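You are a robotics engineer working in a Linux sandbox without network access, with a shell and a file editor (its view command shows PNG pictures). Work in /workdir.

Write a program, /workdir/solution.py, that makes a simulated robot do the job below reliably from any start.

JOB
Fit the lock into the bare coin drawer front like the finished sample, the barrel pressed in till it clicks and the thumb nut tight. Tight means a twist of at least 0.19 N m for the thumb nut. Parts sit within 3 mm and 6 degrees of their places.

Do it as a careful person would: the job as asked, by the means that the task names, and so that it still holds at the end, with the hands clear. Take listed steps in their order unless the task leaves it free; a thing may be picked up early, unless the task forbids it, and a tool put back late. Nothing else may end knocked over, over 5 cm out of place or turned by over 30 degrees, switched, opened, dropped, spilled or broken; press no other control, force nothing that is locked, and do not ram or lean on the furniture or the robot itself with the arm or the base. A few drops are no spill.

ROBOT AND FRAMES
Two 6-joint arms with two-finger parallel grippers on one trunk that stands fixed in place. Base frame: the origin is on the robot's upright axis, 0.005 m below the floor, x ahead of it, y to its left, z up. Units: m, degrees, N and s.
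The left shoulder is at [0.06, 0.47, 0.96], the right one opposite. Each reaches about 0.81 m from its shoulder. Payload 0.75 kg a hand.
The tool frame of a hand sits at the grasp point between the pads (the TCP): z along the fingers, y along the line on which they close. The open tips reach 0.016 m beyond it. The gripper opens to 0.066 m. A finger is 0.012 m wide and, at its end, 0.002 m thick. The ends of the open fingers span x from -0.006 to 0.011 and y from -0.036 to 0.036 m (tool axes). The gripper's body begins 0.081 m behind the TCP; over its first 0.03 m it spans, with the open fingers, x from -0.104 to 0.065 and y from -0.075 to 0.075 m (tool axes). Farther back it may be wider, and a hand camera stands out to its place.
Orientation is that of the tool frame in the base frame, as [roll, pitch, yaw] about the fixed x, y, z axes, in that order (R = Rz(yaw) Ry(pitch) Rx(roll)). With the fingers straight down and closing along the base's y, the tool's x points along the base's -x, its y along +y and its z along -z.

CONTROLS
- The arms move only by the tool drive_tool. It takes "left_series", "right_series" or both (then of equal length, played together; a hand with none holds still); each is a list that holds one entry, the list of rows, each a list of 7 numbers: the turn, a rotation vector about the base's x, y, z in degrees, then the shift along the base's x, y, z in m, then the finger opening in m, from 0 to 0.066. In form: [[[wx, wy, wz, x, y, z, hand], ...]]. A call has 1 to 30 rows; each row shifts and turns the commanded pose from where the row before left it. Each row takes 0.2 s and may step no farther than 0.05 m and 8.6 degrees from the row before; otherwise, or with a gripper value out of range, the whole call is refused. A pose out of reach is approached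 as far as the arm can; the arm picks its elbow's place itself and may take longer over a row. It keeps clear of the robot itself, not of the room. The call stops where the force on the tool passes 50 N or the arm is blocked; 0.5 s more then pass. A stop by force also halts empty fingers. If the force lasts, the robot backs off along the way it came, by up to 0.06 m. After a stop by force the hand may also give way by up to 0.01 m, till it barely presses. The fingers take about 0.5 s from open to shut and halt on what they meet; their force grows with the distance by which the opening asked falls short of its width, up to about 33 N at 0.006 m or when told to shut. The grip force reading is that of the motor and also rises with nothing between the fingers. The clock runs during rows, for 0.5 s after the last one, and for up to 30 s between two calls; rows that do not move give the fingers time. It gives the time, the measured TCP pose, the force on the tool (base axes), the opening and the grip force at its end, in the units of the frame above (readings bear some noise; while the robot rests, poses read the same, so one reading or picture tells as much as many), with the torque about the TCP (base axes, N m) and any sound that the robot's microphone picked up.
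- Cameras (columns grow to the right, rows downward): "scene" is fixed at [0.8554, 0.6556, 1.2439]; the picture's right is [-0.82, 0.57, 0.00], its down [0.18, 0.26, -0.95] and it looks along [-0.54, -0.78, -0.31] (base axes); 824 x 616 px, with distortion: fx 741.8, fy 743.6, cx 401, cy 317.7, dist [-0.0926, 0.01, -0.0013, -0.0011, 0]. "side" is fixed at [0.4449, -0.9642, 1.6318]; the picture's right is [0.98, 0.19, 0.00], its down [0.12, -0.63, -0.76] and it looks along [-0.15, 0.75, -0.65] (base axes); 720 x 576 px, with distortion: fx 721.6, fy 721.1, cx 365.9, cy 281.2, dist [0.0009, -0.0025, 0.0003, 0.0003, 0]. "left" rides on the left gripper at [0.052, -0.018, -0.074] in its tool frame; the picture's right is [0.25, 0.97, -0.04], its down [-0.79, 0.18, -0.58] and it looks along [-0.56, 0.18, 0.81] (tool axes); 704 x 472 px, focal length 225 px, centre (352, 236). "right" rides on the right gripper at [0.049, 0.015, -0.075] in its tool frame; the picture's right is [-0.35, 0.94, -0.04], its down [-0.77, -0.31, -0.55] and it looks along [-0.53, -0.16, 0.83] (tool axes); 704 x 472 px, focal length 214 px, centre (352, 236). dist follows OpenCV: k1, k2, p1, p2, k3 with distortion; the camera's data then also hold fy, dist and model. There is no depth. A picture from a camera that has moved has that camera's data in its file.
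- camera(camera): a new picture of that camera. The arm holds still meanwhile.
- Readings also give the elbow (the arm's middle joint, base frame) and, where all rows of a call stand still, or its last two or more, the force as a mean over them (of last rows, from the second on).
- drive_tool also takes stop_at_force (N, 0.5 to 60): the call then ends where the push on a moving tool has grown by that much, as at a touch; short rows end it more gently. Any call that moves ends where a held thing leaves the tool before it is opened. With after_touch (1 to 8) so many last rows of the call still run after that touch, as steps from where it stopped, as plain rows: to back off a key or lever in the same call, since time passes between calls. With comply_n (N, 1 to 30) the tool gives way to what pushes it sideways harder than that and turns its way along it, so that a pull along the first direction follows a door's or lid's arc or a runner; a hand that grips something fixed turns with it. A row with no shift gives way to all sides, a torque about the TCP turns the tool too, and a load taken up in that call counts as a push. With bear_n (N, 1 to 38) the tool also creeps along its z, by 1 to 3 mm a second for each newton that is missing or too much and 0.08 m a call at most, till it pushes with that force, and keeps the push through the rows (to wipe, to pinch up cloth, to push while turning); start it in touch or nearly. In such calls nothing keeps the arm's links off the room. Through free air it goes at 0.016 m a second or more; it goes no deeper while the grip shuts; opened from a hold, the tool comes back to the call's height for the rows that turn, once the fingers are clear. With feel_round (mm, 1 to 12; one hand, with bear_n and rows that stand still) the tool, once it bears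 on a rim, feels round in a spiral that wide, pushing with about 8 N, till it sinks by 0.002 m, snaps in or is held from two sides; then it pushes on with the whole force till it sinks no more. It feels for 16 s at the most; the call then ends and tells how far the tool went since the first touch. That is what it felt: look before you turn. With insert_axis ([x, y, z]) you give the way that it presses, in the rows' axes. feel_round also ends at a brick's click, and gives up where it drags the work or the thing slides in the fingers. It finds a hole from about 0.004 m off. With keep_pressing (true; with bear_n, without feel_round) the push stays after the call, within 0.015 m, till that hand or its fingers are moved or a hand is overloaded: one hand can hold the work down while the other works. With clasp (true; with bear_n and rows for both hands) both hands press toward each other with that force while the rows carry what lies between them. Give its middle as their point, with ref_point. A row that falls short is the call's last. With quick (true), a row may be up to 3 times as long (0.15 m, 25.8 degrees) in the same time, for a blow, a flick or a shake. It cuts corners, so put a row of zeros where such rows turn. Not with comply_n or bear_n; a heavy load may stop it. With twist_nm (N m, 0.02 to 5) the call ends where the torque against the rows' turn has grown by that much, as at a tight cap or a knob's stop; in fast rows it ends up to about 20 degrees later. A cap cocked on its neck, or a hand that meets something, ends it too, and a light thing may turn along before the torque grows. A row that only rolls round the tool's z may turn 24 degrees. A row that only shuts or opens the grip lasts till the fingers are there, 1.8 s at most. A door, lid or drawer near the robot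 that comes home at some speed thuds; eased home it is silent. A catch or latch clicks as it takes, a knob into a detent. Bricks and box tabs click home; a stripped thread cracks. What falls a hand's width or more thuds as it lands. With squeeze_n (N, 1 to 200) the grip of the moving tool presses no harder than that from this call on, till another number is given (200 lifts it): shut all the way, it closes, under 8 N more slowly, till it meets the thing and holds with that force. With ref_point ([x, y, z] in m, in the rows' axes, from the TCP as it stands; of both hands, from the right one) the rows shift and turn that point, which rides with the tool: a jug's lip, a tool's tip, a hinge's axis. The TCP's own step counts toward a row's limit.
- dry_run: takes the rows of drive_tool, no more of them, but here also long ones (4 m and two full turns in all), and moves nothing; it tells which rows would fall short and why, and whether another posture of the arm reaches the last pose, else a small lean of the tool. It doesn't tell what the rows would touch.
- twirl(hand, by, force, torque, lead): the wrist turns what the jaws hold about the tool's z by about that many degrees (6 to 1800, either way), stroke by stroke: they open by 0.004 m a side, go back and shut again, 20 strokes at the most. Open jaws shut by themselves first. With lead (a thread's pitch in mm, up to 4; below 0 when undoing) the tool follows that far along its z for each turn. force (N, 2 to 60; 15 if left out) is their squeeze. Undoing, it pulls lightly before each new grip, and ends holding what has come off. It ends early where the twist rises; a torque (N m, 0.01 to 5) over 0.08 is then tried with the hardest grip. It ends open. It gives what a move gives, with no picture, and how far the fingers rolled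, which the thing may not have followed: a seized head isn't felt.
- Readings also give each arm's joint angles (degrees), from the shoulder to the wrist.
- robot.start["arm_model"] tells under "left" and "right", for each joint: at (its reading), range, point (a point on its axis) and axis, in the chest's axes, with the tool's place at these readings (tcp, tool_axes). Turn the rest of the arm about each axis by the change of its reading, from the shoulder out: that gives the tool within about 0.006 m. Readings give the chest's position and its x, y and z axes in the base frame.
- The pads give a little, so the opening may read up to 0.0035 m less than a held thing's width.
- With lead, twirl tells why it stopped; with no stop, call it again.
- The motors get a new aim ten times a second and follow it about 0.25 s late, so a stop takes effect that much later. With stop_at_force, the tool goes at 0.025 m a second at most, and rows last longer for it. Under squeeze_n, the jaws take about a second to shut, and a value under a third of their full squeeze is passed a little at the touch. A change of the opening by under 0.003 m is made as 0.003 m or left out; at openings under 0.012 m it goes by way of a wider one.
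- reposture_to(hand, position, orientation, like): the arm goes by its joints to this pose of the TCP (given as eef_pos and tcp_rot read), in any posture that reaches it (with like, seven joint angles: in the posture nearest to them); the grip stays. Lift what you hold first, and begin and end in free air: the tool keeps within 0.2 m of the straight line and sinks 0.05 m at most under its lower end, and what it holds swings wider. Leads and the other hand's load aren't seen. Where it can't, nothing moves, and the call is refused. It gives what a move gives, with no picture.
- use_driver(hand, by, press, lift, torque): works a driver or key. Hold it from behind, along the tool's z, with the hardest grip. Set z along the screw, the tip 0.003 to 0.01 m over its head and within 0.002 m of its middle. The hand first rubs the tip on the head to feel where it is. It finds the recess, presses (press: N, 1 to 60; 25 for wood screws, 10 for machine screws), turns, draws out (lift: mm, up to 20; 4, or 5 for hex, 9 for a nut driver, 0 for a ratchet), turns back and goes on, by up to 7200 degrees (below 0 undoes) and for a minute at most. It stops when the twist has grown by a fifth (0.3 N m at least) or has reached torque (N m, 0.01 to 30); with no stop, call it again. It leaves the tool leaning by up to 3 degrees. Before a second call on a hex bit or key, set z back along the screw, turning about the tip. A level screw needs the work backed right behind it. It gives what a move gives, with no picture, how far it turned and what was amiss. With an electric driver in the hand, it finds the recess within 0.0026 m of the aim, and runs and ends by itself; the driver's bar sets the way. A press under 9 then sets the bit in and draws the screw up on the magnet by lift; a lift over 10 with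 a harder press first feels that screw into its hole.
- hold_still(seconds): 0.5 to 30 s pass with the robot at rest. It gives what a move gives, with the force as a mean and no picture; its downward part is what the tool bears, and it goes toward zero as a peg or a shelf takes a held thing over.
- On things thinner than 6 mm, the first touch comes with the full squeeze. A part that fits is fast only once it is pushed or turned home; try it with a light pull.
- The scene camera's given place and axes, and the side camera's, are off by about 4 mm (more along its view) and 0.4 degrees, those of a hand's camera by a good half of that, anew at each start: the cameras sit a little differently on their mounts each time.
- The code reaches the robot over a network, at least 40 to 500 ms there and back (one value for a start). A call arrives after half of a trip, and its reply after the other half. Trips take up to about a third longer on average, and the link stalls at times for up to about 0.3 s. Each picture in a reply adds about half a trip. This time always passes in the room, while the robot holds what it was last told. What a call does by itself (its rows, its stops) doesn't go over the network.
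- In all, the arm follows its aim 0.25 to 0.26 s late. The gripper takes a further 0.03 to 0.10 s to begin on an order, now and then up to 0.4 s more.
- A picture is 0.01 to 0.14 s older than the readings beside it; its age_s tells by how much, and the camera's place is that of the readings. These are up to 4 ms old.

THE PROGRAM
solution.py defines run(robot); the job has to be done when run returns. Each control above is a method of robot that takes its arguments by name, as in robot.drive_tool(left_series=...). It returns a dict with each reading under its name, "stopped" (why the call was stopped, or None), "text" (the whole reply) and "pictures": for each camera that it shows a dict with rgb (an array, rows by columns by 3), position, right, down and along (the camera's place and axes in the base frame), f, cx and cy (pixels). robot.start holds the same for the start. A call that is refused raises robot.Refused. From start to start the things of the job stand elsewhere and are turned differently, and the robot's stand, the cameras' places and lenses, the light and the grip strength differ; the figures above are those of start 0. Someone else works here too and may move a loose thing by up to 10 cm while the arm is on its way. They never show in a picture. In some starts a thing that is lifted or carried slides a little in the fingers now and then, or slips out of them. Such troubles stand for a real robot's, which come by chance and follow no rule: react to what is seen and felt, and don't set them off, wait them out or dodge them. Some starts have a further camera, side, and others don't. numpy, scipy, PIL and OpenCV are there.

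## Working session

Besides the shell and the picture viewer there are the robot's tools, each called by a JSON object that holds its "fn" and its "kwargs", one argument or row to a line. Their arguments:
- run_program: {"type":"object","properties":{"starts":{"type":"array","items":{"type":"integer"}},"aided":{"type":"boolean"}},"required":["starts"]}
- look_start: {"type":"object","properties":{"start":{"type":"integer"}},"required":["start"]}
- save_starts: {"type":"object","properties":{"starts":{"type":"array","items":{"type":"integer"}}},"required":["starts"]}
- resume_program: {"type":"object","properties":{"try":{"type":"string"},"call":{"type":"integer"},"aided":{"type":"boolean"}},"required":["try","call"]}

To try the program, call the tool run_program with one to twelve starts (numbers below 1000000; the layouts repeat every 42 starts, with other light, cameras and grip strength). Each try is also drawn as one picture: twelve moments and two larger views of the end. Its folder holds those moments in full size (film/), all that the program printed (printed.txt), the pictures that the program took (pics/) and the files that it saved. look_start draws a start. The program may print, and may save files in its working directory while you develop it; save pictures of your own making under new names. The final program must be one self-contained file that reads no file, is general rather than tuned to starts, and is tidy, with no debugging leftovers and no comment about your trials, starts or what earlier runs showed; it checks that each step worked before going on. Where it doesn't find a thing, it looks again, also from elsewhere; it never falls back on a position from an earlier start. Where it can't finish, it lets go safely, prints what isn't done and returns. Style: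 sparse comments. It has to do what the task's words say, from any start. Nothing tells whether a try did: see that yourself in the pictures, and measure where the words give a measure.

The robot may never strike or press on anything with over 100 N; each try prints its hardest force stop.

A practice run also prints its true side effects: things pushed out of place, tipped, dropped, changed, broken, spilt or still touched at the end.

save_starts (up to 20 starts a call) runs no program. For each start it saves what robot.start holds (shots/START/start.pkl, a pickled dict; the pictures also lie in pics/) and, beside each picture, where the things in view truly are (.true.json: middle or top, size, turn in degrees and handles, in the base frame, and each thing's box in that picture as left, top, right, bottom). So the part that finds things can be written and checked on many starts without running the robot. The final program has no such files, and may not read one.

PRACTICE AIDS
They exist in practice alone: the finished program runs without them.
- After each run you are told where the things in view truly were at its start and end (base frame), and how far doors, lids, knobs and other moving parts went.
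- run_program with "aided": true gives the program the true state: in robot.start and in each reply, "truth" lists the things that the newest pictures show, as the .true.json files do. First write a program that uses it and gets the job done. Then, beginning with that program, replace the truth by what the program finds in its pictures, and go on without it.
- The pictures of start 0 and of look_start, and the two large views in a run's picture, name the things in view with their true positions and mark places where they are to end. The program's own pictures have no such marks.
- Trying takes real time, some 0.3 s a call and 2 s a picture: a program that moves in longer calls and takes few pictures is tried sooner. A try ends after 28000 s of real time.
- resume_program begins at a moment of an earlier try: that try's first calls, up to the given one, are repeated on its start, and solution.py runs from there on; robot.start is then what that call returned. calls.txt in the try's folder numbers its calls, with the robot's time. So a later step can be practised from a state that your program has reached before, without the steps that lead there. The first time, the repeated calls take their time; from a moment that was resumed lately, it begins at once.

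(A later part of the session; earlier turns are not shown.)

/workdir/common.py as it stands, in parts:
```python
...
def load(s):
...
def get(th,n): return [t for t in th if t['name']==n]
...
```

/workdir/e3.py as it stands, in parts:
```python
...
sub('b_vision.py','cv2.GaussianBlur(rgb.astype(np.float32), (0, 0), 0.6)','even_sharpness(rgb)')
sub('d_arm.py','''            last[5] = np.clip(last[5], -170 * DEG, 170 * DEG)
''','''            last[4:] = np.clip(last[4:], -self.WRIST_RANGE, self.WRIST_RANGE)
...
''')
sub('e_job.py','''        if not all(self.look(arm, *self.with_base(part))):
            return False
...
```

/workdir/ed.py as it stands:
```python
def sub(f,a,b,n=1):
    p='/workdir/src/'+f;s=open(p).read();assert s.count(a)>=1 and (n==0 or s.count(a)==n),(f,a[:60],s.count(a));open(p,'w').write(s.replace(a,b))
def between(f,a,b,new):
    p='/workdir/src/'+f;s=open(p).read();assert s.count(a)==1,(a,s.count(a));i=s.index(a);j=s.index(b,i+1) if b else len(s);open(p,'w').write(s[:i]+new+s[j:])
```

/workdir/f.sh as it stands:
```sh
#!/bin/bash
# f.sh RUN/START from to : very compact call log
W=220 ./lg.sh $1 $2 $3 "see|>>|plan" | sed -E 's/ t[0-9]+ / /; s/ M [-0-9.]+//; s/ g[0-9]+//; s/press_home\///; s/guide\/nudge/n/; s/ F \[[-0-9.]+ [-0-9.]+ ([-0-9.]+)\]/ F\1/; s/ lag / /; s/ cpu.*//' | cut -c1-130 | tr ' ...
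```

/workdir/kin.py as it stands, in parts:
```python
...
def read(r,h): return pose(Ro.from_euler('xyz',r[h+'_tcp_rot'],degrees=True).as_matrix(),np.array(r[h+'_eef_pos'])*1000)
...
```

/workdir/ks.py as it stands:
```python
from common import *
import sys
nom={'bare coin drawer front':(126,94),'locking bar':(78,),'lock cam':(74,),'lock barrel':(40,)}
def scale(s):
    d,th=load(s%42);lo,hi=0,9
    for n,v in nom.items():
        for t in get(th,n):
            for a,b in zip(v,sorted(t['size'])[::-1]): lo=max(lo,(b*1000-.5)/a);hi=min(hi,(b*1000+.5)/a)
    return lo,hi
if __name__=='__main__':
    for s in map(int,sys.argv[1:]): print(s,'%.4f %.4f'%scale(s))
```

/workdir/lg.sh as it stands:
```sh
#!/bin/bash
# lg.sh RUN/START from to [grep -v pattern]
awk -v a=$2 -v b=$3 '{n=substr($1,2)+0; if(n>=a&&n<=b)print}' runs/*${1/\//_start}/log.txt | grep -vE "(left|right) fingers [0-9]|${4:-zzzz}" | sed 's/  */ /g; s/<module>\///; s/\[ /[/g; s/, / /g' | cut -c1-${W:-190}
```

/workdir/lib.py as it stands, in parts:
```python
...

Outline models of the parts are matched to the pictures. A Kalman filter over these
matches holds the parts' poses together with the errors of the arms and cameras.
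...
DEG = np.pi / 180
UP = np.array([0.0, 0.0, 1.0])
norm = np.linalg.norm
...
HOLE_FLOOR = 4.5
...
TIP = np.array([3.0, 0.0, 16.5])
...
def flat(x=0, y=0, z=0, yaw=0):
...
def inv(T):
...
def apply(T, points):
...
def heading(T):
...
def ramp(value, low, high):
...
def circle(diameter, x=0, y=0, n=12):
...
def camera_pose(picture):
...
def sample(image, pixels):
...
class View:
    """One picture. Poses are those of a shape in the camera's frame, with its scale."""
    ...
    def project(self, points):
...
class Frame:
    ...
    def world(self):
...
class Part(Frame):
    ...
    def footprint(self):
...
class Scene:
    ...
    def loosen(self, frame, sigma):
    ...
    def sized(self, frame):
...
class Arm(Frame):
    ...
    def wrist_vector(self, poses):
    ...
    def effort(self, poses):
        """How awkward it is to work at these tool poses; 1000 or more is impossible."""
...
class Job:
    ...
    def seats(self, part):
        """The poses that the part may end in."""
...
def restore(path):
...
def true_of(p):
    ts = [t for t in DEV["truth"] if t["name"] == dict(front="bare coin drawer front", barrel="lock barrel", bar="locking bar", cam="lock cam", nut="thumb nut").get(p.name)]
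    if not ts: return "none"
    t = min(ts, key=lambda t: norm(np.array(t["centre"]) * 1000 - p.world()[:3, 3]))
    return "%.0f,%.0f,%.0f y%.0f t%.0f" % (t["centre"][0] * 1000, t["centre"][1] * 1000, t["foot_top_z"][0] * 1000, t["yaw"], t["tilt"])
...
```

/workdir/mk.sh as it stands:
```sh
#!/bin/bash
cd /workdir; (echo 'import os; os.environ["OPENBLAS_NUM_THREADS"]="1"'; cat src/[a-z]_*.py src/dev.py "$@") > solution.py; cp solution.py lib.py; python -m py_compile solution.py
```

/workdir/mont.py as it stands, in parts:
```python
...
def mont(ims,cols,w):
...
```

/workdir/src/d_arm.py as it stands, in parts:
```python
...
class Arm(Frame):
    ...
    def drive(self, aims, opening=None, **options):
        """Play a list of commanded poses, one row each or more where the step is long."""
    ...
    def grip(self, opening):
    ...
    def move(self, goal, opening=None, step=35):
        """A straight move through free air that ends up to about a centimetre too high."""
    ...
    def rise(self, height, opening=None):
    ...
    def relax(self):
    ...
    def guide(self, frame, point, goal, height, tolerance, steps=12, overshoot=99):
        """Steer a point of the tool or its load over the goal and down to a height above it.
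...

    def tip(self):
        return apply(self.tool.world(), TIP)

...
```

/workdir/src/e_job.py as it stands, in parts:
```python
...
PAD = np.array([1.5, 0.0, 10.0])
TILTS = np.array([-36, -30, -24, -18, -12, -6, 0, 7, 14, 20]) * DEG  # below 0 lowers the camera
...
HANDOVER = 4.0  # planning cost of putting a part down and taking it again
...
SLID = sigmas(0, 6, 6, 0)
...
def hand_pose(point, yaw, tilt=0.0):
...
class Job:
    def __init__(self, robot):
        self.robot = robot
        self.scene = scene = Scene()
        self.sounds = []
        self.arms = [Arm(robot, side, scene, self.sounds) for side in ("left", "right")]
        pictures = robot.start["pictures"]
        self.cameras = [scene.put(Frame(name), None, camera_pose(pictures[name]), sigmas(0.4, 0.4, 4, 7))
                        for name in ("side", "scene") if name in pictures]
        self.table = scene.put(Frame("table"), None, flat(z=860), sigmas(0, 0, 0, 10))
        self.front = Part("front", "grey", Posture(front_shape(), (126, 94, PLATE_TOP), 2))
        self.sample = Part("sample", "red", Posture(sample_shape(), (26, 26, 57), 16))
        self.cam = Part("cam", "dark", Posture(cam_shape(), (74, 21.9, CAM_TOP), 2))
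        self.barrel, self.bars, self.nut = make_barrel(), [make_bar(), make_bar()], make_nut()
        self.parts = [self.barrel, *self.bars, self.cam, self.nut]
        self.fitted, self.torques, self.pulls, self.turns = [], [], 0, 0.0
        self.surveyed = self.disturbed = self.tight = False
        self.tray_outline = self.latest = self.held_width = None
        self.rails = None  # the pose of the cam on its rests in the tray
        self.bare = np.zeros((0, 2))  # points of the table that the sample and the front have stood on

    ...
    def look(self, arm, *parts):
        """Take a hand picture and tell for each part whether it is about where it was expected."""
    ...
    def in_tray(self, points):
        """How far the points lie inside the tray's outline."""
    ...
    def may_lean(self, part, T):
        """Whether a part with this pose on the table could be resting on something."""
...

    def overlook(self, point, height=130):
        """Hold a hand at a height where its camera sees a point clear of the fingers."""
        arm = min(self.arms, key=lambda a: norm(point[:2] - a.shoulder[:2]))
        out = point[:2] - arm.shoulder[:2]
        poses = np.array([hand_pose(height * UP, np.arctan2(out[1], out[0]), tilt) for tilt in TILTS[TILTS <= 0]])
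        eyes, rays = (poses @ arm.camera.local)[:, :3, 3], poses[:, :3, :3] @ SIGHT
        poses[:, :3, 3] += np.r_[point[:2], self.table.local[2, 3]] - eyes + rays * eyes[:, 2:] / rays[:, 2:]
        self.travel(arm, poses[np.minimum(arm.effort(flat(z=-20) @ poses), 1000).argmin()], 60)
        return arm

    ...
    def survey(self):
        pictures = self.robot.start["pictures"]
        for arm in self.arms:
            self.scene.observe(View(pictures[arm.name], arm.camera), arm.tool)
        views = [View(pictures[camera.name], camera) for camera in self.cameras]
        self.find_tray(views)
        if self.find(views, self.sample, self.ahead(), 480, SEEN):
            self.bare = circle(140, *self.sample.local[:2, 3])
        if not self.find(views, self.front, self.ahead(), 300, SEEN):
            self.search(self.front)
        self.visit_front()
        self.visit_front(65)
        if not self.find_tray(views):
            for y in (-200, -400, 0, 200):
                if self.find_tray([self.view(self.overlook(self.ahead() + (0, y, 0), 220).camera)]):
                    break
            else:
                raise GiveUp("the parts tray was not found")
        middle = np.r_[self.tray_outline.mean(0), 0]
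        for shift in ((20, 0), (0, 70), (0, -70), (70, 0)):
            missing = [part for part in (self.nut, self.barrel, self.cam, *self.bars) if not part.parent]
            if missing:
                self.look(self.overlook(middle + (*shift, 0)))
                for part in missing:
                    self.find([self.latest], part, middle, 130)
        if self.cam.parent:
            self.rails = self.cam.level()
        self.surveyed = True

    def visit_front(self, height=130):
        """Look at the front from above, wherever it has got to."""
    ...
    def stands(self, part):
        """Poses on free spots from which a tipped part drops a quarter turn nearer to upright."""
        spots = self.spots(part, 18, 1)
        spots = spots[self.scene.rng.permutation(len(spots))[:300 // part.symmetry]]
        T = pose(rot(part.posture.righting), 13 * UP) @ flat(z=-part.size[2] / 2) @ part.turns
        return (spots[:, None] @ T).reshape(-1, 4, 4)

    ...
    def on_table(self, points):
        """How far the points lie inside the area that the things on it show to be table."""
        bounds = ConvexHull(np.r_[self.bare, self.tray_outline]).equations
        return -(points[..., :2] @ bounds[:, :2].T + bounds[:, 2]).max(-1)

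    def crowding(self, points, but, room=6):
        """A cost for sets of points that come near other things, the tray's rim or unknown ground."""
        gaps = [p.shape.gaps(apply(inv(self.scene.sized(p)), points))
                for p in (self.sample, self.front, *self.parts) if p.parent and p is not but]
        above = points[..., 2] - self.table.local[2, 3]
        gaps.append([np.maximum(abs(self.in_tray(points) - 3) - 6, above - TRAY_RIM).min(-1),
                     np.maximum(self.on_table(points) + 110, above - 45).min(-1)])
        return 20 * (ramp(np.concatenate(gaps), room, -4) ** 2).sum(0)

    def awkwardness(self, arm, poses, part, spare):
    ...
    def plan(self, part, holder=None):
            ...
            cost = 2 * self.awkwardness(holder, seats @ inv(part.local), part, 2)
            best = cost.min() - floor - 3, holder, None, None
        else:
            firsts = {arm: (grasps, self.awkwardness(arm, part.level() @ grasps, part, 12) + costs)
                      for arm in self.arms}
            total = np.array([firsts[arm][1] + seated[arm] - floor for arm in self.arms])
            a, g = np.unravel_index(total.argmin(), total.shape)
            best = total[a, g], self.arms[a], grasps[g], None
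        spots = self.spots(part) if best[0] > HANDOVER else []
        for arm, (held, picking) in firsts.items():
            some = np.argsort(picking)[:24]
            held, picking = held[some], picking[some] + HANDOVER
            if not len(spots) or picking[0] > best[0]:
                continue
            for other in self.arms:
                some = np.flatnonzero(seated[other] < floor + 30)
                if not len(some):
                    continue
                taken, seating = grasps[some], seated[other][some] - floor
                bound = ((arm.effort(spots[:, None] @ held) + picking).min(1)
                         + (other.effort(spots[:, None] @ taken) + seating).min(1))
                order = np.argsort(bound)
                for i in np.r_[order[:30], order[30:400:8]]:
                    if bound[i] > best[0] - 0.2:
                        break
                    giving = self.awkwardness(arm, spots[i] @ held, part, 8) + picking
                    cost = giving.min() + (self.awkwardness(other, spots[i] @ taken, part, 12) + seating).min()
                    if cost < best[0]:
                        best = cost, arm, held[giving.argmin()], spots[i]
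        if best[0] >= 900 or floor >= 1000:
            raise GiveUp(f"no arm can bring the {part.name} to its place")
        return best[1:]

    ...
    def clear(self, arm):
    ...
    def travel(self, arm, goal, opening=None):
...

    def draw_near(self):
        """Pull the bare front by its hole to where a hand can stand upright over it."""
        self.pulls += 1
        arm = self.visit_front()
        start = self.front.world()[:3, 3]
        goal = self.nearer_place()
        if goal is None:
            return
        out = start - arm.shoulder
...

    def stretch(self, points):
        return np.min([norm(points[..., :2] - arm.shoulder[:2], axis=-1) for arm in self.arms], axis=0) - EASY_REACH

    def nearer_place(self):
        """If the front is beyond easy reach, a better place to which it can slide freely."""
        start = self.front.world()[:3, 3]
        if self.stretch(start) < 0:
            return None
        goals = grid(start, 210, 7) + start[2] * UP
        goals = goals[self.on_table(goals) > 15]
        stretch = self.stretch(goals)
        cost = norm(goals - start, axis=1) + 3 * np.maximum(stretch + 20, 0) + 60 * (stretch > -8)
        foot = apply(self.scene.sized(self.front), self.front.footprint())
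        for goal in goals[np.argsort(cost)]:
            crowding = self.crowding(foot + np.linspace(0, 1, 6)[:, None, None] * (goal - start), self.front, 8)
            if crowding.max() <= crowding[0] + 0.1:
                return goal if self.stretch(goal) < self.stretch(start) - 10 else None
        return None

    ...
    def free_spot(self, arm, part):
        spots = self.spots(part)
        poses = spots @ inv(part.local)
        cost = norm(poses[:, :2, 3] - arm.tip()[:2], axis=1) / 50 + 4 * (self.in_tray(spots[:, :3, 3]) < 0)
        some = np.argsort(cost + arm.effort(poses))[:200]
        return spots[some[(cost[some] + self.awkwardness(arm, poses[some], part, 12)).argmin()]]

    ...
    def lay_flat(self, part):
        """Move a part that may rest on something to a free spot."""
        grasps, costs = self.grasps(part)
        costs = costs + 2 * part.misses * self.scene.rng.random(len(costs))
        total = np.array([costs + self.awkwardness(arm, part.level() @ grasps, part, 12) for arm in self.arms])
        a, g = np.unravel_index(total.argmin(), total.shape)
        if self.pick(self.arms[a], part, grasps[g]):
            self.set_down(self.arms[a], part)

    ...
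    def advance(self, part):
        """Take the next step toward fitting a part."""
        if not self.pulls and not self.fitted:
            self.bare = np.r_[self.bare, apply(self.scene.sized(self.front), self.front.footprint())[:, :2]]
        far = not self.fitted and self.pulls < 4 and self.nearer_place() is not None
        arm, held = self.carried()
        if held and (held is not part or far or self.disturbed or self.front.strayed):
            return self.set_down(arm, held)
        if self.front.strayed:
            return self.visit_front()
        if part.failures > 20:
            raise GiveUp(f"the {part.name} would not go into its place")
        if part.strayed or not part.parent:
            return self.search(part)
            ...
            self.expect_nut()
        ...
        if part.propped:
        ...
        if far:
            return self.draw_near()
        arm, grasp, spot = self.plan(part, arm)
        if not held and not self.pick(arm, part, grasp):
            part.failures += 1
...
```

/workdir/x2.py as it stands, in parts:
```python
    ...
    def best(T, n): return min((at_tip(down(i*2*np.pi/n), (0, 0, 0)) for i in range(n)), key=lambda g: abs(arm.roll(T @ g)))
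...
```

```bash
cd /workdir; for s in 47 50 57; do N=9 ./sm.sh 031/$s; echo; done; N=26 ./sm.sh 031/40; python - <<'E'
import cv2,glob
from mont import mont
ims=[]
for r,k in (('47',[3,4,5]),('50',[3,4,5]),('57',[0,3,11])):
    fs=sorted(glob.glob(f'runs/031_start{r}/film/*.png'))
    for i in k:
        o=cv2.imread(fs[i]);cv2.putText(o,r+' '+fs[i].split('/')[-1],(5,32),0,1,(0,0,255),2);ims.append(o)
cv2.imwrite('tmp/a.png',mont(ims,3,520))
E
```

```text
#10 search front [417.0 113.3 848.7] 89 TRUE 420,130,851 y-91 t0 #31 pick R barrel #42 down R barrel #63 pick L barrel #64 !! INJECT barrel 0.02 19 #67 insert L barrel False [364.0 50.3 847.2] 0 #73 inspect barrel False [418.6 169.9 858.7] -108 TIPPED1 PROP13 #99 inspect barrel False [423.8 178.7 859.4] -91 PROP4 #111 inspect barrel False [505.9 201.2 847.3] 85 TIPPED1 

#32 draw_near [441.1 94.6] -20 #47 pick R barrel #59 down R barrel #83 pick L barrel #84 !! INJECT barrel 0.02 23 #87 insert L barrel False [390.3 39.2 849.0] 0 #108 inspect barrel False [612.9 -82.6 848.8] -52 TIPPED1 #119 inspect barrel False [632.6 -78.7 848.8] -67 TIPPED1 #127 inspect barrel False [445.7 175.7 829.4] -53 PROP4 

#32 draw_near [472.2 -41.0] 40 #48 pick R barrel #49 !! INJECT barrel 0.04 15 #53 insert R barrel False [510.2 -258.3 853.1] 0 #59 search barrel [508.0 -236.3 857.2] 93 TIPPED1 TRUE 513,-224,855 y-53 t90 #83 pick R barrel #94 down R barrel #94 insert R barrel False [578.1 -44.2 851.0] 46 TIPPED1 #99 search barrel [570.1 -49.9 851.0] 45 TRUE 575,-44,851 y45 t0 

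#24 pick R barrel #34 down R barrel #59 pick L barrel #60 !! INJECT barrel 0.60 27 #63 insert L barrel False [390.5 107.6 859.7] 0 #69 search barrel [389.1 69.8 860.0] 18 TIPPED1 PROP4 TRUE 394,77,860 y18 t90 #91 pick L barrel False #96 search barrel [390.2 71.8 860.2] 18 TIPPED1 PROP4 TRUE 395,79,860 y18 t90 #113 pick L barrel False #118 search barrel [390.1 73.3 859.8] 18 TIPPED1 PROP2 TRUE 395,81,860 y19 t90 #134 pick L barrel False #139 search barrel [390.2 74.4 859.0] 19 TIPPED1 PROP2 TRUE 395,82,860 y19 t90 #155 pick L barrel False #160 search barrel [389.9 74.0 859.5] 18 TIPPED1 PROP3 TRUE 395,81,860 y19 t90 #187 pick L barrel False #192 search barrel [389.5 74.5 858.8] 19 TIPPED1 PROP2 TRUE 395,82,860 y19 t90 #212 pick L barrel False #219 inspect barrel False [393.9 74.9 859.9] -158 TIPPED1 PROP4 #224 inspect barrel False [576.9 99.9 859.7] 23 TIPPED1 PROP0 #231 inspect barrel False [390.0 85.2 859.6] 6 PROP0 #244 inspect barrel False [564.3 76.7 859.6] 52 TIPPED1 PROP0 #253 inspect barrel False [244.5 125.4 859.7] 45 PROP0 #258 inspect barrel False [394.1 78.1 858.7] 20 TIPPED1 PROP2 #263 search barrel [389.2 75.2 859.1] 19 TIPPED1 PROP3 TRUE 395,81,860 y19 t90 #279 pick L barrel False #284 search barrel [388.1 76.6 860.2] 20 TIPPED1 PROP3 TRUE 394,83,860 y20 t90 
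```

View /workdir/tmp/a.png

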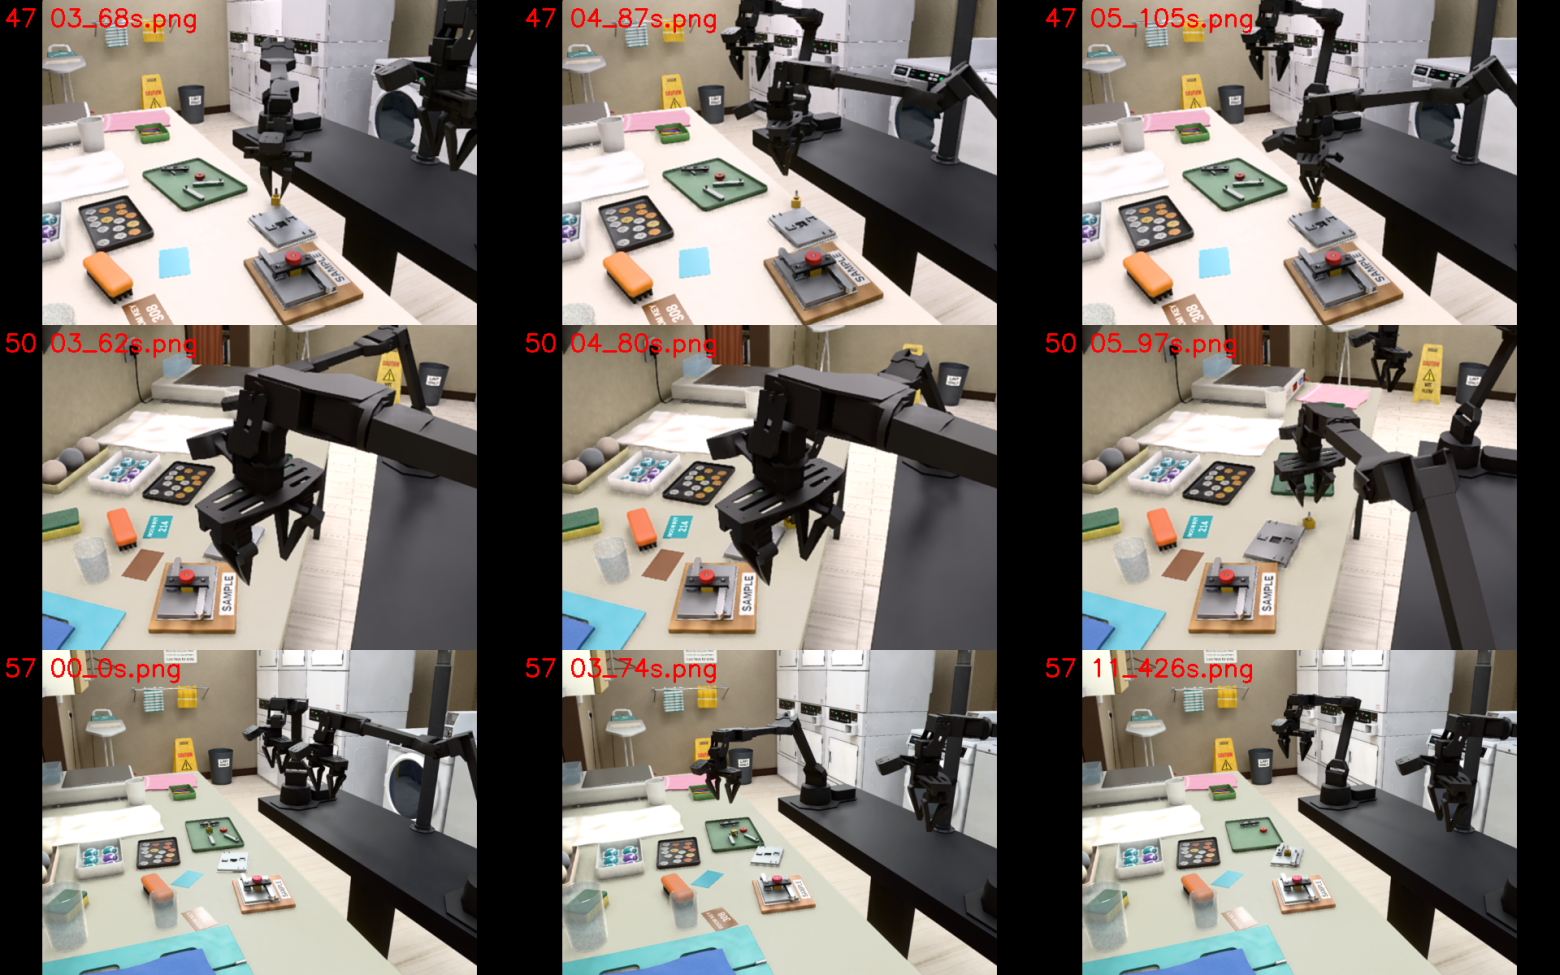

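```bash
cd /workdir && cat > t22.py <<'E'
from lib import *
from common import load,get
from mont import mont
ims=[]
for s in (0,5,7,8,13,15,20,21,23,35,6,40):
    d,th=load(s);c=d['pictures']['side'];v=View(c,None);z=get(th,'bare coin drawer front')[0]['centre'][2]*1000-8
    y,x=np.meshgrid(np.arange(450,-450,-2.5),np.arange(700,200,-2.5))
    o=sample(v.image,v.project(apply(inv(camera_pose(c)),np.dstack([x,y,x*0+z])))).astype(np.uint8)[...,::-1].copy()
    for X in (300,400,500): o[int((700-X)/2.5),::4]=(0,0,255)
    for sy in (470,-470): cv2.circle(o,(int((450-sy)/2.5),int((700-60)/2.5)),int(555/2.5),(255,0,0),1)
    cv2.putText(o,str(s),(5,22),0,.7,(0,0,255),2);ims.append(o)
cv2.imwrite('tmp/b.png',mont(ims,4,360))
E
python t22.py 2>&1 | tail -3; ./f.sh 031/40 70 91 | cut -c1-2200; python ov.py 031/40 71 76 94 2>&1 | tail -3; grep camera runs/031_start40/calls.txt | awk '$1>68&&$1<100{printf $1" "}'
```

```text
#70 rise/move [409.6 66.3 967.7] [-1.1 1.4 -2.4] F-4.0 w59.7 #71 travel/move [388.5 75.7 953.7] [-1.2 1.1 8.7] F0.3 w59.7 #73 pick/move [386.7 76.5 917.1] [0.7 0.1 8.2] F-0.6 w30.8 #74 n [387.3 76.0 912.0] [0.2 0.6 8.8] F-0.3 w30.8 #75 n [386.8 76.8 908.9] [0.8 0.2 8.9] F0.4 w30.8 #76 n [387.0 77.7 906.4] [1.0 -0.8 8.4] F-1.9 w30.8 #77 n [387.0 77.7 906.4] [1.2 -1.5 6.5] F-1.4 w30.8 #78 n [386.8 77.6 906.4] [1.6 -2.2 4.7] F-2.2 w30.8 #79 n [387.0 77.2 906.8] [1.8 -2.5 2.4] F-2.7 w30.8 #80 n [387.1 76.6 907.5] [2.0 -2.2 -0.5] F-0.5 w30.8 #81 n [387.7 75.9 907.3] [1.5 -1.5 -3.3] F1.3 w30.8 #82 n [387.6 75.9 905.5] [1.4 -1.0 -4.3] F-1.1 w30.8 #84 n [388.6 74.9 890.9] [0.4 0.9 -7.4] F4.1 w30.8 #85 n [388.2 75.6 887.8] [0.0 1.8 -4.0] F3.0 w30.8 #86 n [386.8 77.0 884.0] [0.9 1.5 -3.2] F4.3 w31.2 #87 n [386.8 76.8 882.6] [1.4 1.9 -4.8] F3.7 w30.8 #88 n [386.6 76.9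 880.4] [2.1 2.0 -5.3] F5.7 w30.8 #89 reach_for/grip [387.2 76.5 880.3] [1.5 2.4 -5.2] F8.7 w20.5 #90 pick/grip [387.0 76.9 880.3] [1.7 2.0 -5.2] F-0.4 w30.8 #91 rise/move [387.0 78.1 917.6] [-0.0 -1.3 15.5] F-4.8 w30.8 #91 << pick left barrel False [389.4 69.9 860.2] 19 TIPPED1 PROP3 #91 << lay_flat barrel [389.4 69.9 860.2] 19 TIPPED1 PROP3 

  File "/workdir/ov.py", line 8, in pic
    i=[int(l.split()[0]) for l in open(f'runs/{run}/calls.txt') if 'camera' in l].index(n)
ValueError: 71 is not in list
69 72 83 94 96 99 
```

View /workdir/tmp/b.png

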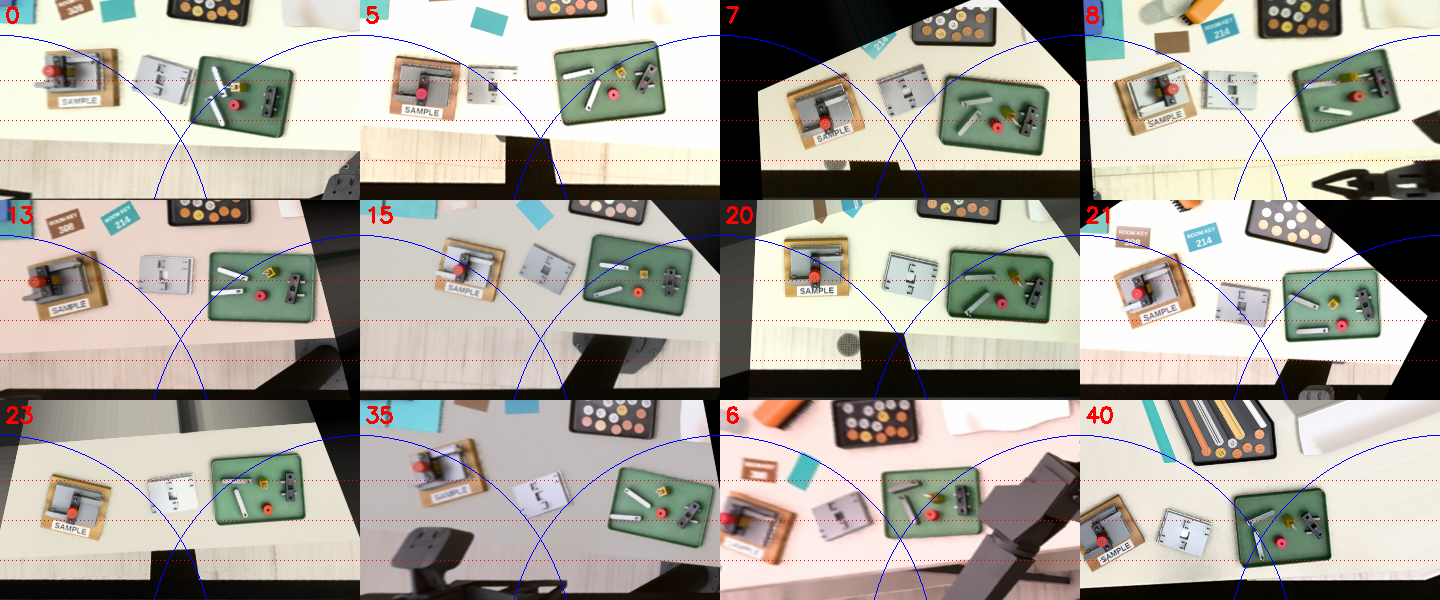

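```bash
cd /workdir && ./mk.sh; grep -E "reach_for/grip" runs/031_start40/log.txt | sed -E 's/ +reach.* w/ /; s/ g.*//' | tr '\n' ' '; grep -oE "k[01]\.[0-9]+" runs/031_start40/log.txt | sed -n '20p'; python - <<'E'
from lib import *
import glob
j=restore(sorted(glob.glob('runs/031_start57/ck/*.pkl'))[-1]);p=j.cam
grasps,costs=j.grasps(p);seats=j.seats(p);print(j.front.world()[:3,3],heading(j.front.world())/DEG,j.table.local[2,3])
for a in j.arms:
    P=seats[:1,None]@grasps
    print(a.name,norm(a.wrist_vector(P)+20*UP,axis=-1).astype(int),a.effort(P).astype(int))
E
cat fake.py; python ov.py 031/40 72 83 94 2>&1 | tail -3
```

```text
#23 17.5 #58 17.5 #89 20.5 #111 20.5 #132 20.5 #153 20.5 #185 20.5 #210 20.9 #277 20.5 #297 20.5 #322 20.5 #343 20.9 #406 20.5 #470 20.5 #492 20.9 #518 20.5 #540 20.5 #615 20.5 #642 20.5 #665 20.5 #686 20.5 #764 20.5 k0.927
[473.7 -38.7 848.6] 57.220389960610376 848.6261472329891
left [[780 764 747 729 710 690 670 646 622 601 551 571 591 611 632 652 673 696 719 737]] [[1010 1009 1008 1007 1006 1006 1006 1006 1006 1006    4    2    4 1004 1003 1003 1003 1003 1003 1004]]
right [[641 637 632 628 623 619 615 610 606 603 596 598 601 604 607 611 615 620 625 630]] [[1007 1005 1004 1004 1003 1003 1003 1003 1003 1004 1007 1005 1004 1004 1003 1003 1003 1003 1003 1004]]
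"""offline smoke test: ideal arms, no vision. fake.py starts..."""
import os;os.environ['OPENBLAS_NUM_THREADS']='1'
import glob,sys,time,traceback
exec(compile(''.join(open(f).read() for f in sorted(glob.glob('/workdir/src/[a-z]_*.py'))),'src','exec'))
from common import load,get
from ks import scale
class Fake:
    class Refused(Exception): pass
    def __init__(s,n):
        s.start,s.th=load(n);s.n=0;s.turn=0;s.ev=[];s.held={}
    def bind(s,job):
        s.job=job;s.cmd={a.name:a.reading.copy() for a in job.arms};s.q={a.name:a.joints for a in job.arms}
    def camera(s,camera): return {'pictures':{camera:None}}
    def drive_tool(s,**kw):
        s.n+=1;assert s.n<3000;j=s.job;h='left' if 'left_series' in kw else 'right';a=j.arms[h=='right'];k=j.scene.scale;text=''
        rows=kw[h+'_series'][0];assert 0<len(rows)<=30
        for r in rows:
            assert norm(r[:3])<=8.6 and norm(r[3:6])<=.05 and 0<=r[6]<=.066
            T=s.cmd[h]=pose(rot(np.radians(r[:3]))@s.cmd[h][:3,:3],s.cmd[h][:3,3]+np.array(r[3:6])*1000);q=s.q[h]=a.inverse(T,s.q[h])
            if abs(q[5])>175*DEG or q[4]>126*DEG or norm(a.forward(q)[0]-T)>2: s.ev.append('LIMIT%d@'%(5 if abs(q[5])>175*DEG else 4 if q[4]>126*DEG else 2)+traceback.extract_stack()[-4].name)
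            if s.held.get(h) is j.nut and j.nut in j.fitted: s.turn-=r[2]
        w=r[6]*1000;p=min([p for p in j.parts if p.parent],key=lambda p:norm(apply(p.world(),p.size[2]*UP/2)-apply(T,TIP)),default=j.front)
        if j.nut in j.fitted: p=j.nut
        s.held[h]=p if w<5 and (norm(p.world()[:3,3]-apply(T,TIP))<25 or s.held.get(h)) else None
        for p in j.parts:
            if p.parent is a.tool and w<5: s.held[h]=p
        p=s.held[h];pen=j.table.local[2,3]-apply(T,TIP)[2]
        if p:
            w=p.size[1]*k-1.3;o=(T@p.local)[:3,3]
            if p.parent is a.tool: pen=(j.seats(p)[0][2,3] if (abs(apply(inv(j.front.world()),o)[:2])<(50,40)).all() else j.table.local[2,3])-o[2]
            else: pen=a.reading[2,3]-T[2,3]
        pen=max(pen,0);T=a.reading if p and pen>0 and a.load>0 and not(p is j.nut and p in j.fitted and abs(r[2])>1) else flat(z=pen)@T;q=a.inverse(T,q)
        if pen>30: text='heard: snap'
        return {h+'_eef_pos':T[:3,3]/1000,h+'_tcp_rot':Rotation.from_matrix(T[:3,:3]).as_euler('xyz',degrees=True),h+'_width':w/1000,h+'_contact_force':[0,0,.65*pen],h+'_moment':[0,0,np.clip((s.turn-2200)*.008,0,.6)*(p is j.nut)],h+'_joint angles':np.insert(q,2,0)/DEG,'stopped':None,'text':text}
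View.__init__=lambda s,p,c:setattr(s,'camera',c)
Scene.observe=lambda *a,**k:True
Scene.match=lambda *a,**k:Fit(0.5)
Scene.pin_shows=lambda *a:0.6
def find(s,views,p,*a,**k):
    if p.parent: return True
    t=get(s.robot.th,dict(front='bare coin drawer front',barrel='lock barrel',bar='locking bar',cam='lock cam',nut='thumb nut',sample='lock sample')[p.name])[p is s.bars[1]]
    s.scene.put(p,s.table,flat(*np.array(t['centre'][:2])*1000,t['foot_top_z'][0]*1000-s.table.local[2,3],(t['yaw']+90*(p is s.cam))*DEG),SLID);return True
def find_tray(s,views):
    t=get(s.robot.th,'green parts tray')[0];s.tray_outline=apply(flat(*np.array(t['centre'][:2])*1000,0,t['yaw']*DEG),np.c_[rect(*np.array(t['size'][:2])*1000),np.zeros(4)])[:,:2];return True
Job.find,Job.find_tray=find,find_tray
def wrap(n):
    f=getattr(Job,n)
    def g(s,*a,**k):
        r=f(s,*a,**k)
        if not a: s.robot.ev.append('~' if n=='stroke' else 'D%s%.0f'%(s.front.local[:2,3].round(),s.stretch(s.front.local[:3,3])));return r
        arm=a[0];t='%.0f'%(np.arccos(-arm.reading[2,2]*.999999)/DEG)
        s.robot.ev.append(arm.name[0].upper()+n[0]+(t if t!='0' else '') if n!='stroke' else '~');return r
    setattr(Job,n,g)
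for n in('pick','set_down','insert','stroke','draw_near'): wrap(n)
for n in map(int,sys.argv[1:]):
    r=Fake(n)
    if not r.th: continue
    init=Job.__init__
    def i2(s,robot): init(s,robot);s.scene.scale=np.mean(scale(n));s.table.local[2,3]=get(r.th,'green parts tray')[0]['foot_top_z'][0]*1000;r.bind(s)
    Job.__init__=i2;t=time.process_time();run(r);Job.__init__=init
    import itertools
    print(n,r.n,'%.0fs'%(time.process_time()-t),*[k+('x%d'%c if c>1 else '') for k,c in ((k,len(list(g))) for k,g in itertools.groupby(r.ev))])
```

View /workdir/tmp/a.png

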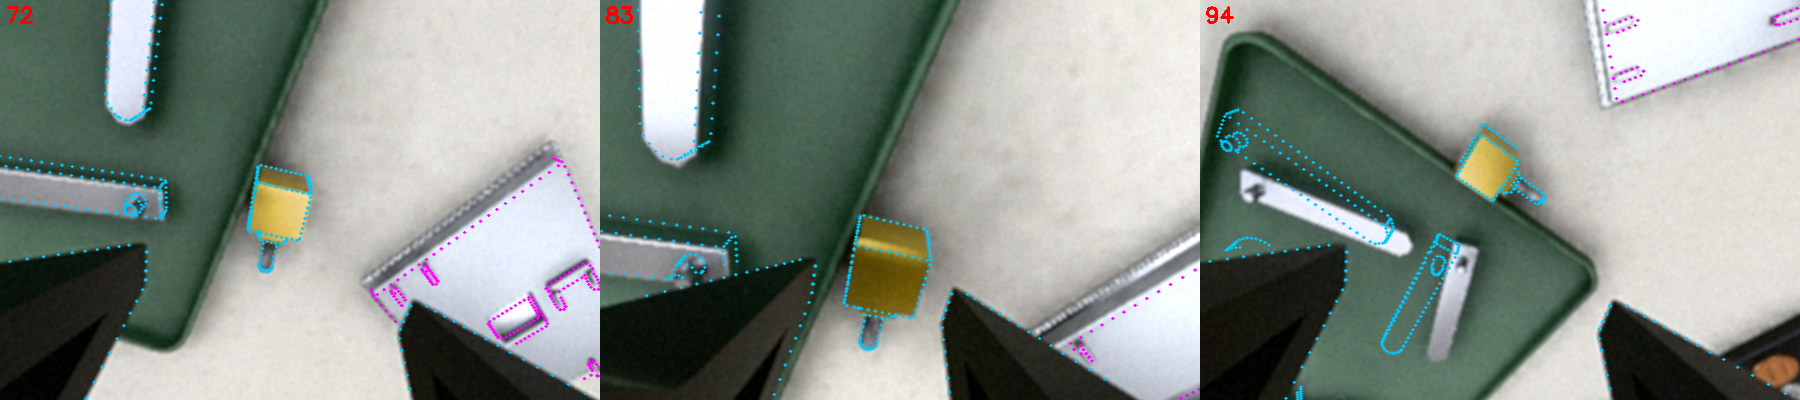

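```bash
cd /workdir && cat > e4.py <<'E'
from ed import *
sub('d_arm.py','''    def tip(self):
''','''    def drag(self, goal):
        """Draw the fingertips to a goal while they bear lightly on what is under them, and lift them."""
        for _ in range(40):
            rest = (goal - self.tip())[:2]
            if norm(rest) < 5 or norm((self.aim - self.reading)[:2, 3]) > 35:
                break
            step = flat(*rest * min(0.7, 8 / norm(rest)), np.clip(0.6 * (self.load - 7), -3, 3))
            if self.drive([step @ self.aim]):
                break
        self.relax()
        self.rise(40)

    def tip(self):
''')
between('e_job.py','    def draw_near(self):','    def stretch(','''    def poke(self, arm, point):
        """The most upright pose within reach that has the fingertips at a point."""
        out = point - arm.shoulder
        poses = np.array([hand_pose(point, np.arctan2(out[1], out[0]), tilt) @ flat(*PAD - TIP)
                          for tilt in (-40 * DEG, *TILTS[TILTS <= 0])])
        return poses[np.minimum(arm.effort(poses), 1000).argmin()]

    def feel_table(self):
        """Find by touch how far the table goes on toward the robot."""
        line = self.front.world()[:3, 3] - np.outer(np.arange(0, 300, 5), (1, 0, 0))
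        arm = self.nearest_arm(line[0])
        for point in line[self.on_table(line) < -25][:15:5]:
            goal = self.poke(arm, point)
            self.travel(arm, flat(z=40) @ goal, 0)
            felt = abs(arm.guide(arm.tool, TIP, goal, -10, 4, 14)[2]) < 6 and arm.load > arm.TOUCH
            if felt:
                self.bare = np.r_[[arm.tip()[:2]], self.bare]
            arm.relax()
            self.clear(arm)
            if not felt:
                break

    def draw_near(self, goal):
        """Pull the bare front by its hole to where a hand can stand upright over it."""
        self.pulls += 1
        arm = self.visit_front()
        hook = inv(self.front.world()) @ self.poke(arm, apply(self.front.world(), HOLE_FLOOR * UP))
        arm.move(flat(z=40) @ self.front.world() @ hook, 60)
        if not self.look(arm, self.front)[0]:
            return
        arm.grip(0)
        arm.guide(arm.tool, TIP, self.front.world() @ hook, -3, 2.5, 16)
        arm.drag(goal)
        self.front.local = flat(*(arm.tip() - self.front.world()[:3, 3])[:2]) @ self.front.local
        self.scene.loosen(self.front, SLID)
        self.visit_front()

    def drag_clear(self, part):
        """With the fingertips on top, draw a part away from what keeps the fingers from getting round it."""
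        top = apply(self.scene.sized(part), part.size[2] * UP)
        foot = apply(self.scene.sized(part), part.footprint())
        ways = np.c_[circle(60, n=16), np.zeros(16)]
        cost = sum(self.crowding(foot + share * ways[:, None], part, 15) for share in (0.3, 0.6, 1))
        arm = self.nearest_arm(top)
        self.travel(arm, flat(z=45) @ self.poke(arm, top), 0)
        arm.guide(arm.tool, TIP, self.poke(arm, top), -5, 1.5, 16)
        arm.drag(top + ways[(cost + self.exposure(top + ways)).argmin()])
        part.misses += 1
        part.strayed = self.disturbed = True

''')
sub('e_job.py','''        arm = min(self.arms, key=lambda a: norm(point[:2] - a.shoulder[:2]))
''','''        arm = self.nearest_arm(point)
''')
sub('e_job.py','''    def overlook(''','''    def nearest_arm(self, point):
        return min(self.arms, key=lambda arm: norm(point[:2] - arm.shoulder[:2]))

    def overlook(''')
sub('e_job.py','''    def crowding(''','''    def exposure(self, points):
        """A cost for places from which a thing could tumble off the table."""
        return np.where(self.in_tray(points) > 0, 1, 4) * ramp(self.on_table(points), 60, 15) ** 2

    def crowding(''')
sub('e_job.py','''        spots = spots[self.scene.rng.permutation(len(spots))[:300 // part.symmetry]]
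''','''        cost = self.exposure(spots[:, :3, 3]) + 3 * self.scene.rng.random(len(spots))
        spots = spots[np.argsort(cost)[:300 // part.symmetry]]
''')
sub('e_job.py','''        spots = self.spots(part) if best[0] > HANDOVER else []
''','''        spots = self.spots(part) if best[0] > HANDOVER else np.zeros((0, 4, 4))
        exposure = self.exposure(spots[:, :3, 3])
''')
sub('e_job.py','''                bound = ((arm.effort(''','''                bound = (exposure + (arm.effort(''')
sub('e_job.py','''                    cost = giving.min() + (self.awkwardness(other, spots[i] @ taken, part, 12) + seating).min()
''','''                    taking = self.awkwardness(other, spots[i] @ taken, part, 12) + seating
                    cost = giving.min() + taking.min() + exposure[i]
''')
sub('e_job.py','''        cost = norm(poses[:, :2, 3] - arm.tip()[:2], axis=1) / 50 + 4 * (self.in_tray(spots[:, :3, 3]) < 0)
''','''        places = spots[:, :3, 3]
        cost = norm(places - arm.tip(), axis=1) / 50 + 4 * (self.in_tray(places) < 0) + self.exposure(places)
''')
sub('e_job.py','''        cost = norm(goals - start, axis=1) + 3 * np.maximum(stretch + 20, 0) + 60 * (stretch > -8)
''','''        cost = (norm(goals - start, axis=1) + 3 * np.maximum(stretch + 20, 0) + 60 * (stretch > -8)
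                + 10 * self.exposure(goals))
''')
sub('e_job.py','''        """Move a part that may rest on something to a free spot."""
''','''        """Move a part that may rest on something to a free spot."""
        if part.misses % 3 == 2 and self.may_lean(part, part.local):
            return self.drag_clear(part)
''')
sub('e_job.py','''        if not self.pulls and not self.fitted:
            self.bare = np.r_[self.bare, apply(self.scene.sized(self.front), self.front.footprint())[:, :2]]
        far = not self.fitted and self.pulls < 4 and self.nearer_place() is not None
''','''        nearer = None if self.fitted or self.pulls > 3 else self.nearer_place()
''')
sub('e_job.py','held is not part or far or','held is not part or nearer is not None or')
sub('e_job.py','''        if far:
            return self.draw_near()
''','''        if nearer is not None:
            return self.draw_near(nearer)
''')
sub('e_job.py','''        self.surveyed = True
''','''        self.bare = np.r_[self.bare, apply(self.scene.sized(self.front), self.front.footprint())[:, :2]]
        self.surveyed = True
        if self.stretch(self.front.world()[:3, 3]) > 20:
            self.feel_table()
''')
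sub('e_job.py','points of the table that the sample and the front have stood on','points that are known to be on the table')
sub('e_job.py','"""How far the points lie inside the area that the things on it show to be table."""','"""How far the points lie inside the area that is known to be table."""')
E
python e4.py; python - <<'E'
s=open('/workdir/fake.py').read()
s=s.replace("p=s.held[h];pen=j.table.local[2,3]-apply(T,TIP)[2]","p=s.held[h];pen=(j.table.local[2,3]-apply(T,TIP)[2])*(apply(T,TIP)[0]>s.edge)")
s=s.replace("s.ev=[];s.held={}","s.ev=[];s.held={}\n        rng=np.random.default_rng();J=float(os.environ.get('J',0))/1000;d=rng.normal(size=2)*J\n        for t in s.th or []: t['centre'][:2]=t['centre'][:2]+d+rng.normal(size=2)*J/2\n        if s.th: s.edge=np.mean([get(s.th,k)[0]['centre'][0] for k in ('green parts tray','lock sample')])*1000-140")
s=s.replace("if not a: s.robot","if n in('stroke','draw_near'): s.robot").replace("'D%s%.0f'%(s.front.local[:2,3].round(),s.stretch(s.front.local[:3,3]))","'D%s%.0f e%.0f'%(s.front.local[:2,3].round(),s.stretch(s.front.local[:3,3]),s.front.local[0,3]-s.robot.edge)")
s=s.replace("(t if t!='0' else '') if","(t if t!='0' else '')+('e%.0f'%(a[1].world()[0,3]-s.robot.edge) if n=='set_down' else '') if")
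open('/workdir/fake.py','w').write(s)
E
./mk.sh; python fake.py 0 5 7 8 13 15 20 21 23 35 1 6 2>&1 | grep -v "is fitted" | tail -14
```

```text
0 599 6s D[435.  84.]-16 e92 Rp12 Rs12e51 Lp6 Li6 Rp7 Rs7e27 Lp Li Rp6 Rs6e27 Lp12 Li12 Rp6 Rs6e27 Lp Li Rp6 Rs6e39 Lp6 Li6 ~x8
5 572 6s D[465. 116.]-17 e115 Rp18 Rs18e89 Lp12 Li12 Rp12 Rs12e65 Lp12 Li12 Rp20 Rs20e77 Lp12 Li12 Rp12 Rs12e77 Lp12 Li12 Rp6 Rs6e77 Lp12 Li12 ~x8
7 488 4s D[357.  20.]-16 e79 Rp6 Ri6 Rp6 Ri6 Rp12 Ri12 Rp7 Ri7 Rp12 Ri12 ~x8
8 573 6s D[440.  91.]-18 e113 Rp12 Rs12e95 Lp12 Li12 Rp7 Rs7e83 Lp12 Li12 Rp6 Rs6e83 Lp12 Li12 Rp7 Rs7e95 Lp18 Li18 Rp7 Rs7e95 Lp12 Li12 ~x8
13 601 6s D[444.  96.]-19 e100 Rp12 Rs12e62 Lp6 Li6 Rp12 Rs12e50 Lp6 Li6 Rp12 Rs12e50 Lp12 Li12 Rp12 Rs12e62 Lp12 Li12 Rp6 Rs6e62 Lp12 Li12 ~x8
15 499 4s D[427. -27.]20 e45 D[414. -65.]-17 e32 Rp Ri Rp Ri Rp6 Ri6 Rp Ri Rp Ri ~x8
20 557 5s D[429.  67.]-9 e58 Rp6 Rs6e43 Lp12 Li12 Rp24 Ri24 Rp Rse31 Lp12 Li12 Rp Rse43 Lp18 Li18 Rp30 Ri30 ~x8
21 573 6s D[427.  81.]-21 e108 Rp6 Rs6e87 Lp12 Li12 Rp Rse75 Lp12 Li12 Rp6 Rs6e75 Lp12 Li12 Rp6 Rs6e75 Lp12 Li12 Rp6 Rs6e87 Lp12 Li12 ~x8
23 600 6s D[415.  66.]-17 e95 Rp6 Rs6e70 Lp12 Li12 Rp Rse58 Lp6 Li6 Rp6 Rs6e70 Lp12 Li12 Rp Rse70 Lp12 Li12 Rp6 Rs6e82 Lp12 Li12 ~x8
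35 478 4s D[407. -61.]-19 e72 Rp Ri Rp Ri Rp Ri Rp Ri Rp Ri ~x8
1 560 5s Rp12 Rs12e102 Lp6 Li6 Rp12 Rs12e90 Lp Li Rp Rse90 Lp18 Li18 Rp12 Rs12e90 Lp Li Rp Rse90 Lp12 Li12 ~x8
6 557 6s Rp6 Rs6e123 Lp12 Li12 Rp6 Rs6e135 Lp12 Li12 Lp24 Ls24e135 Lp Li Rp Rse147 Lp18 Li18 Rp7 Rs7e123 Lp12 Li12 ~x8
```

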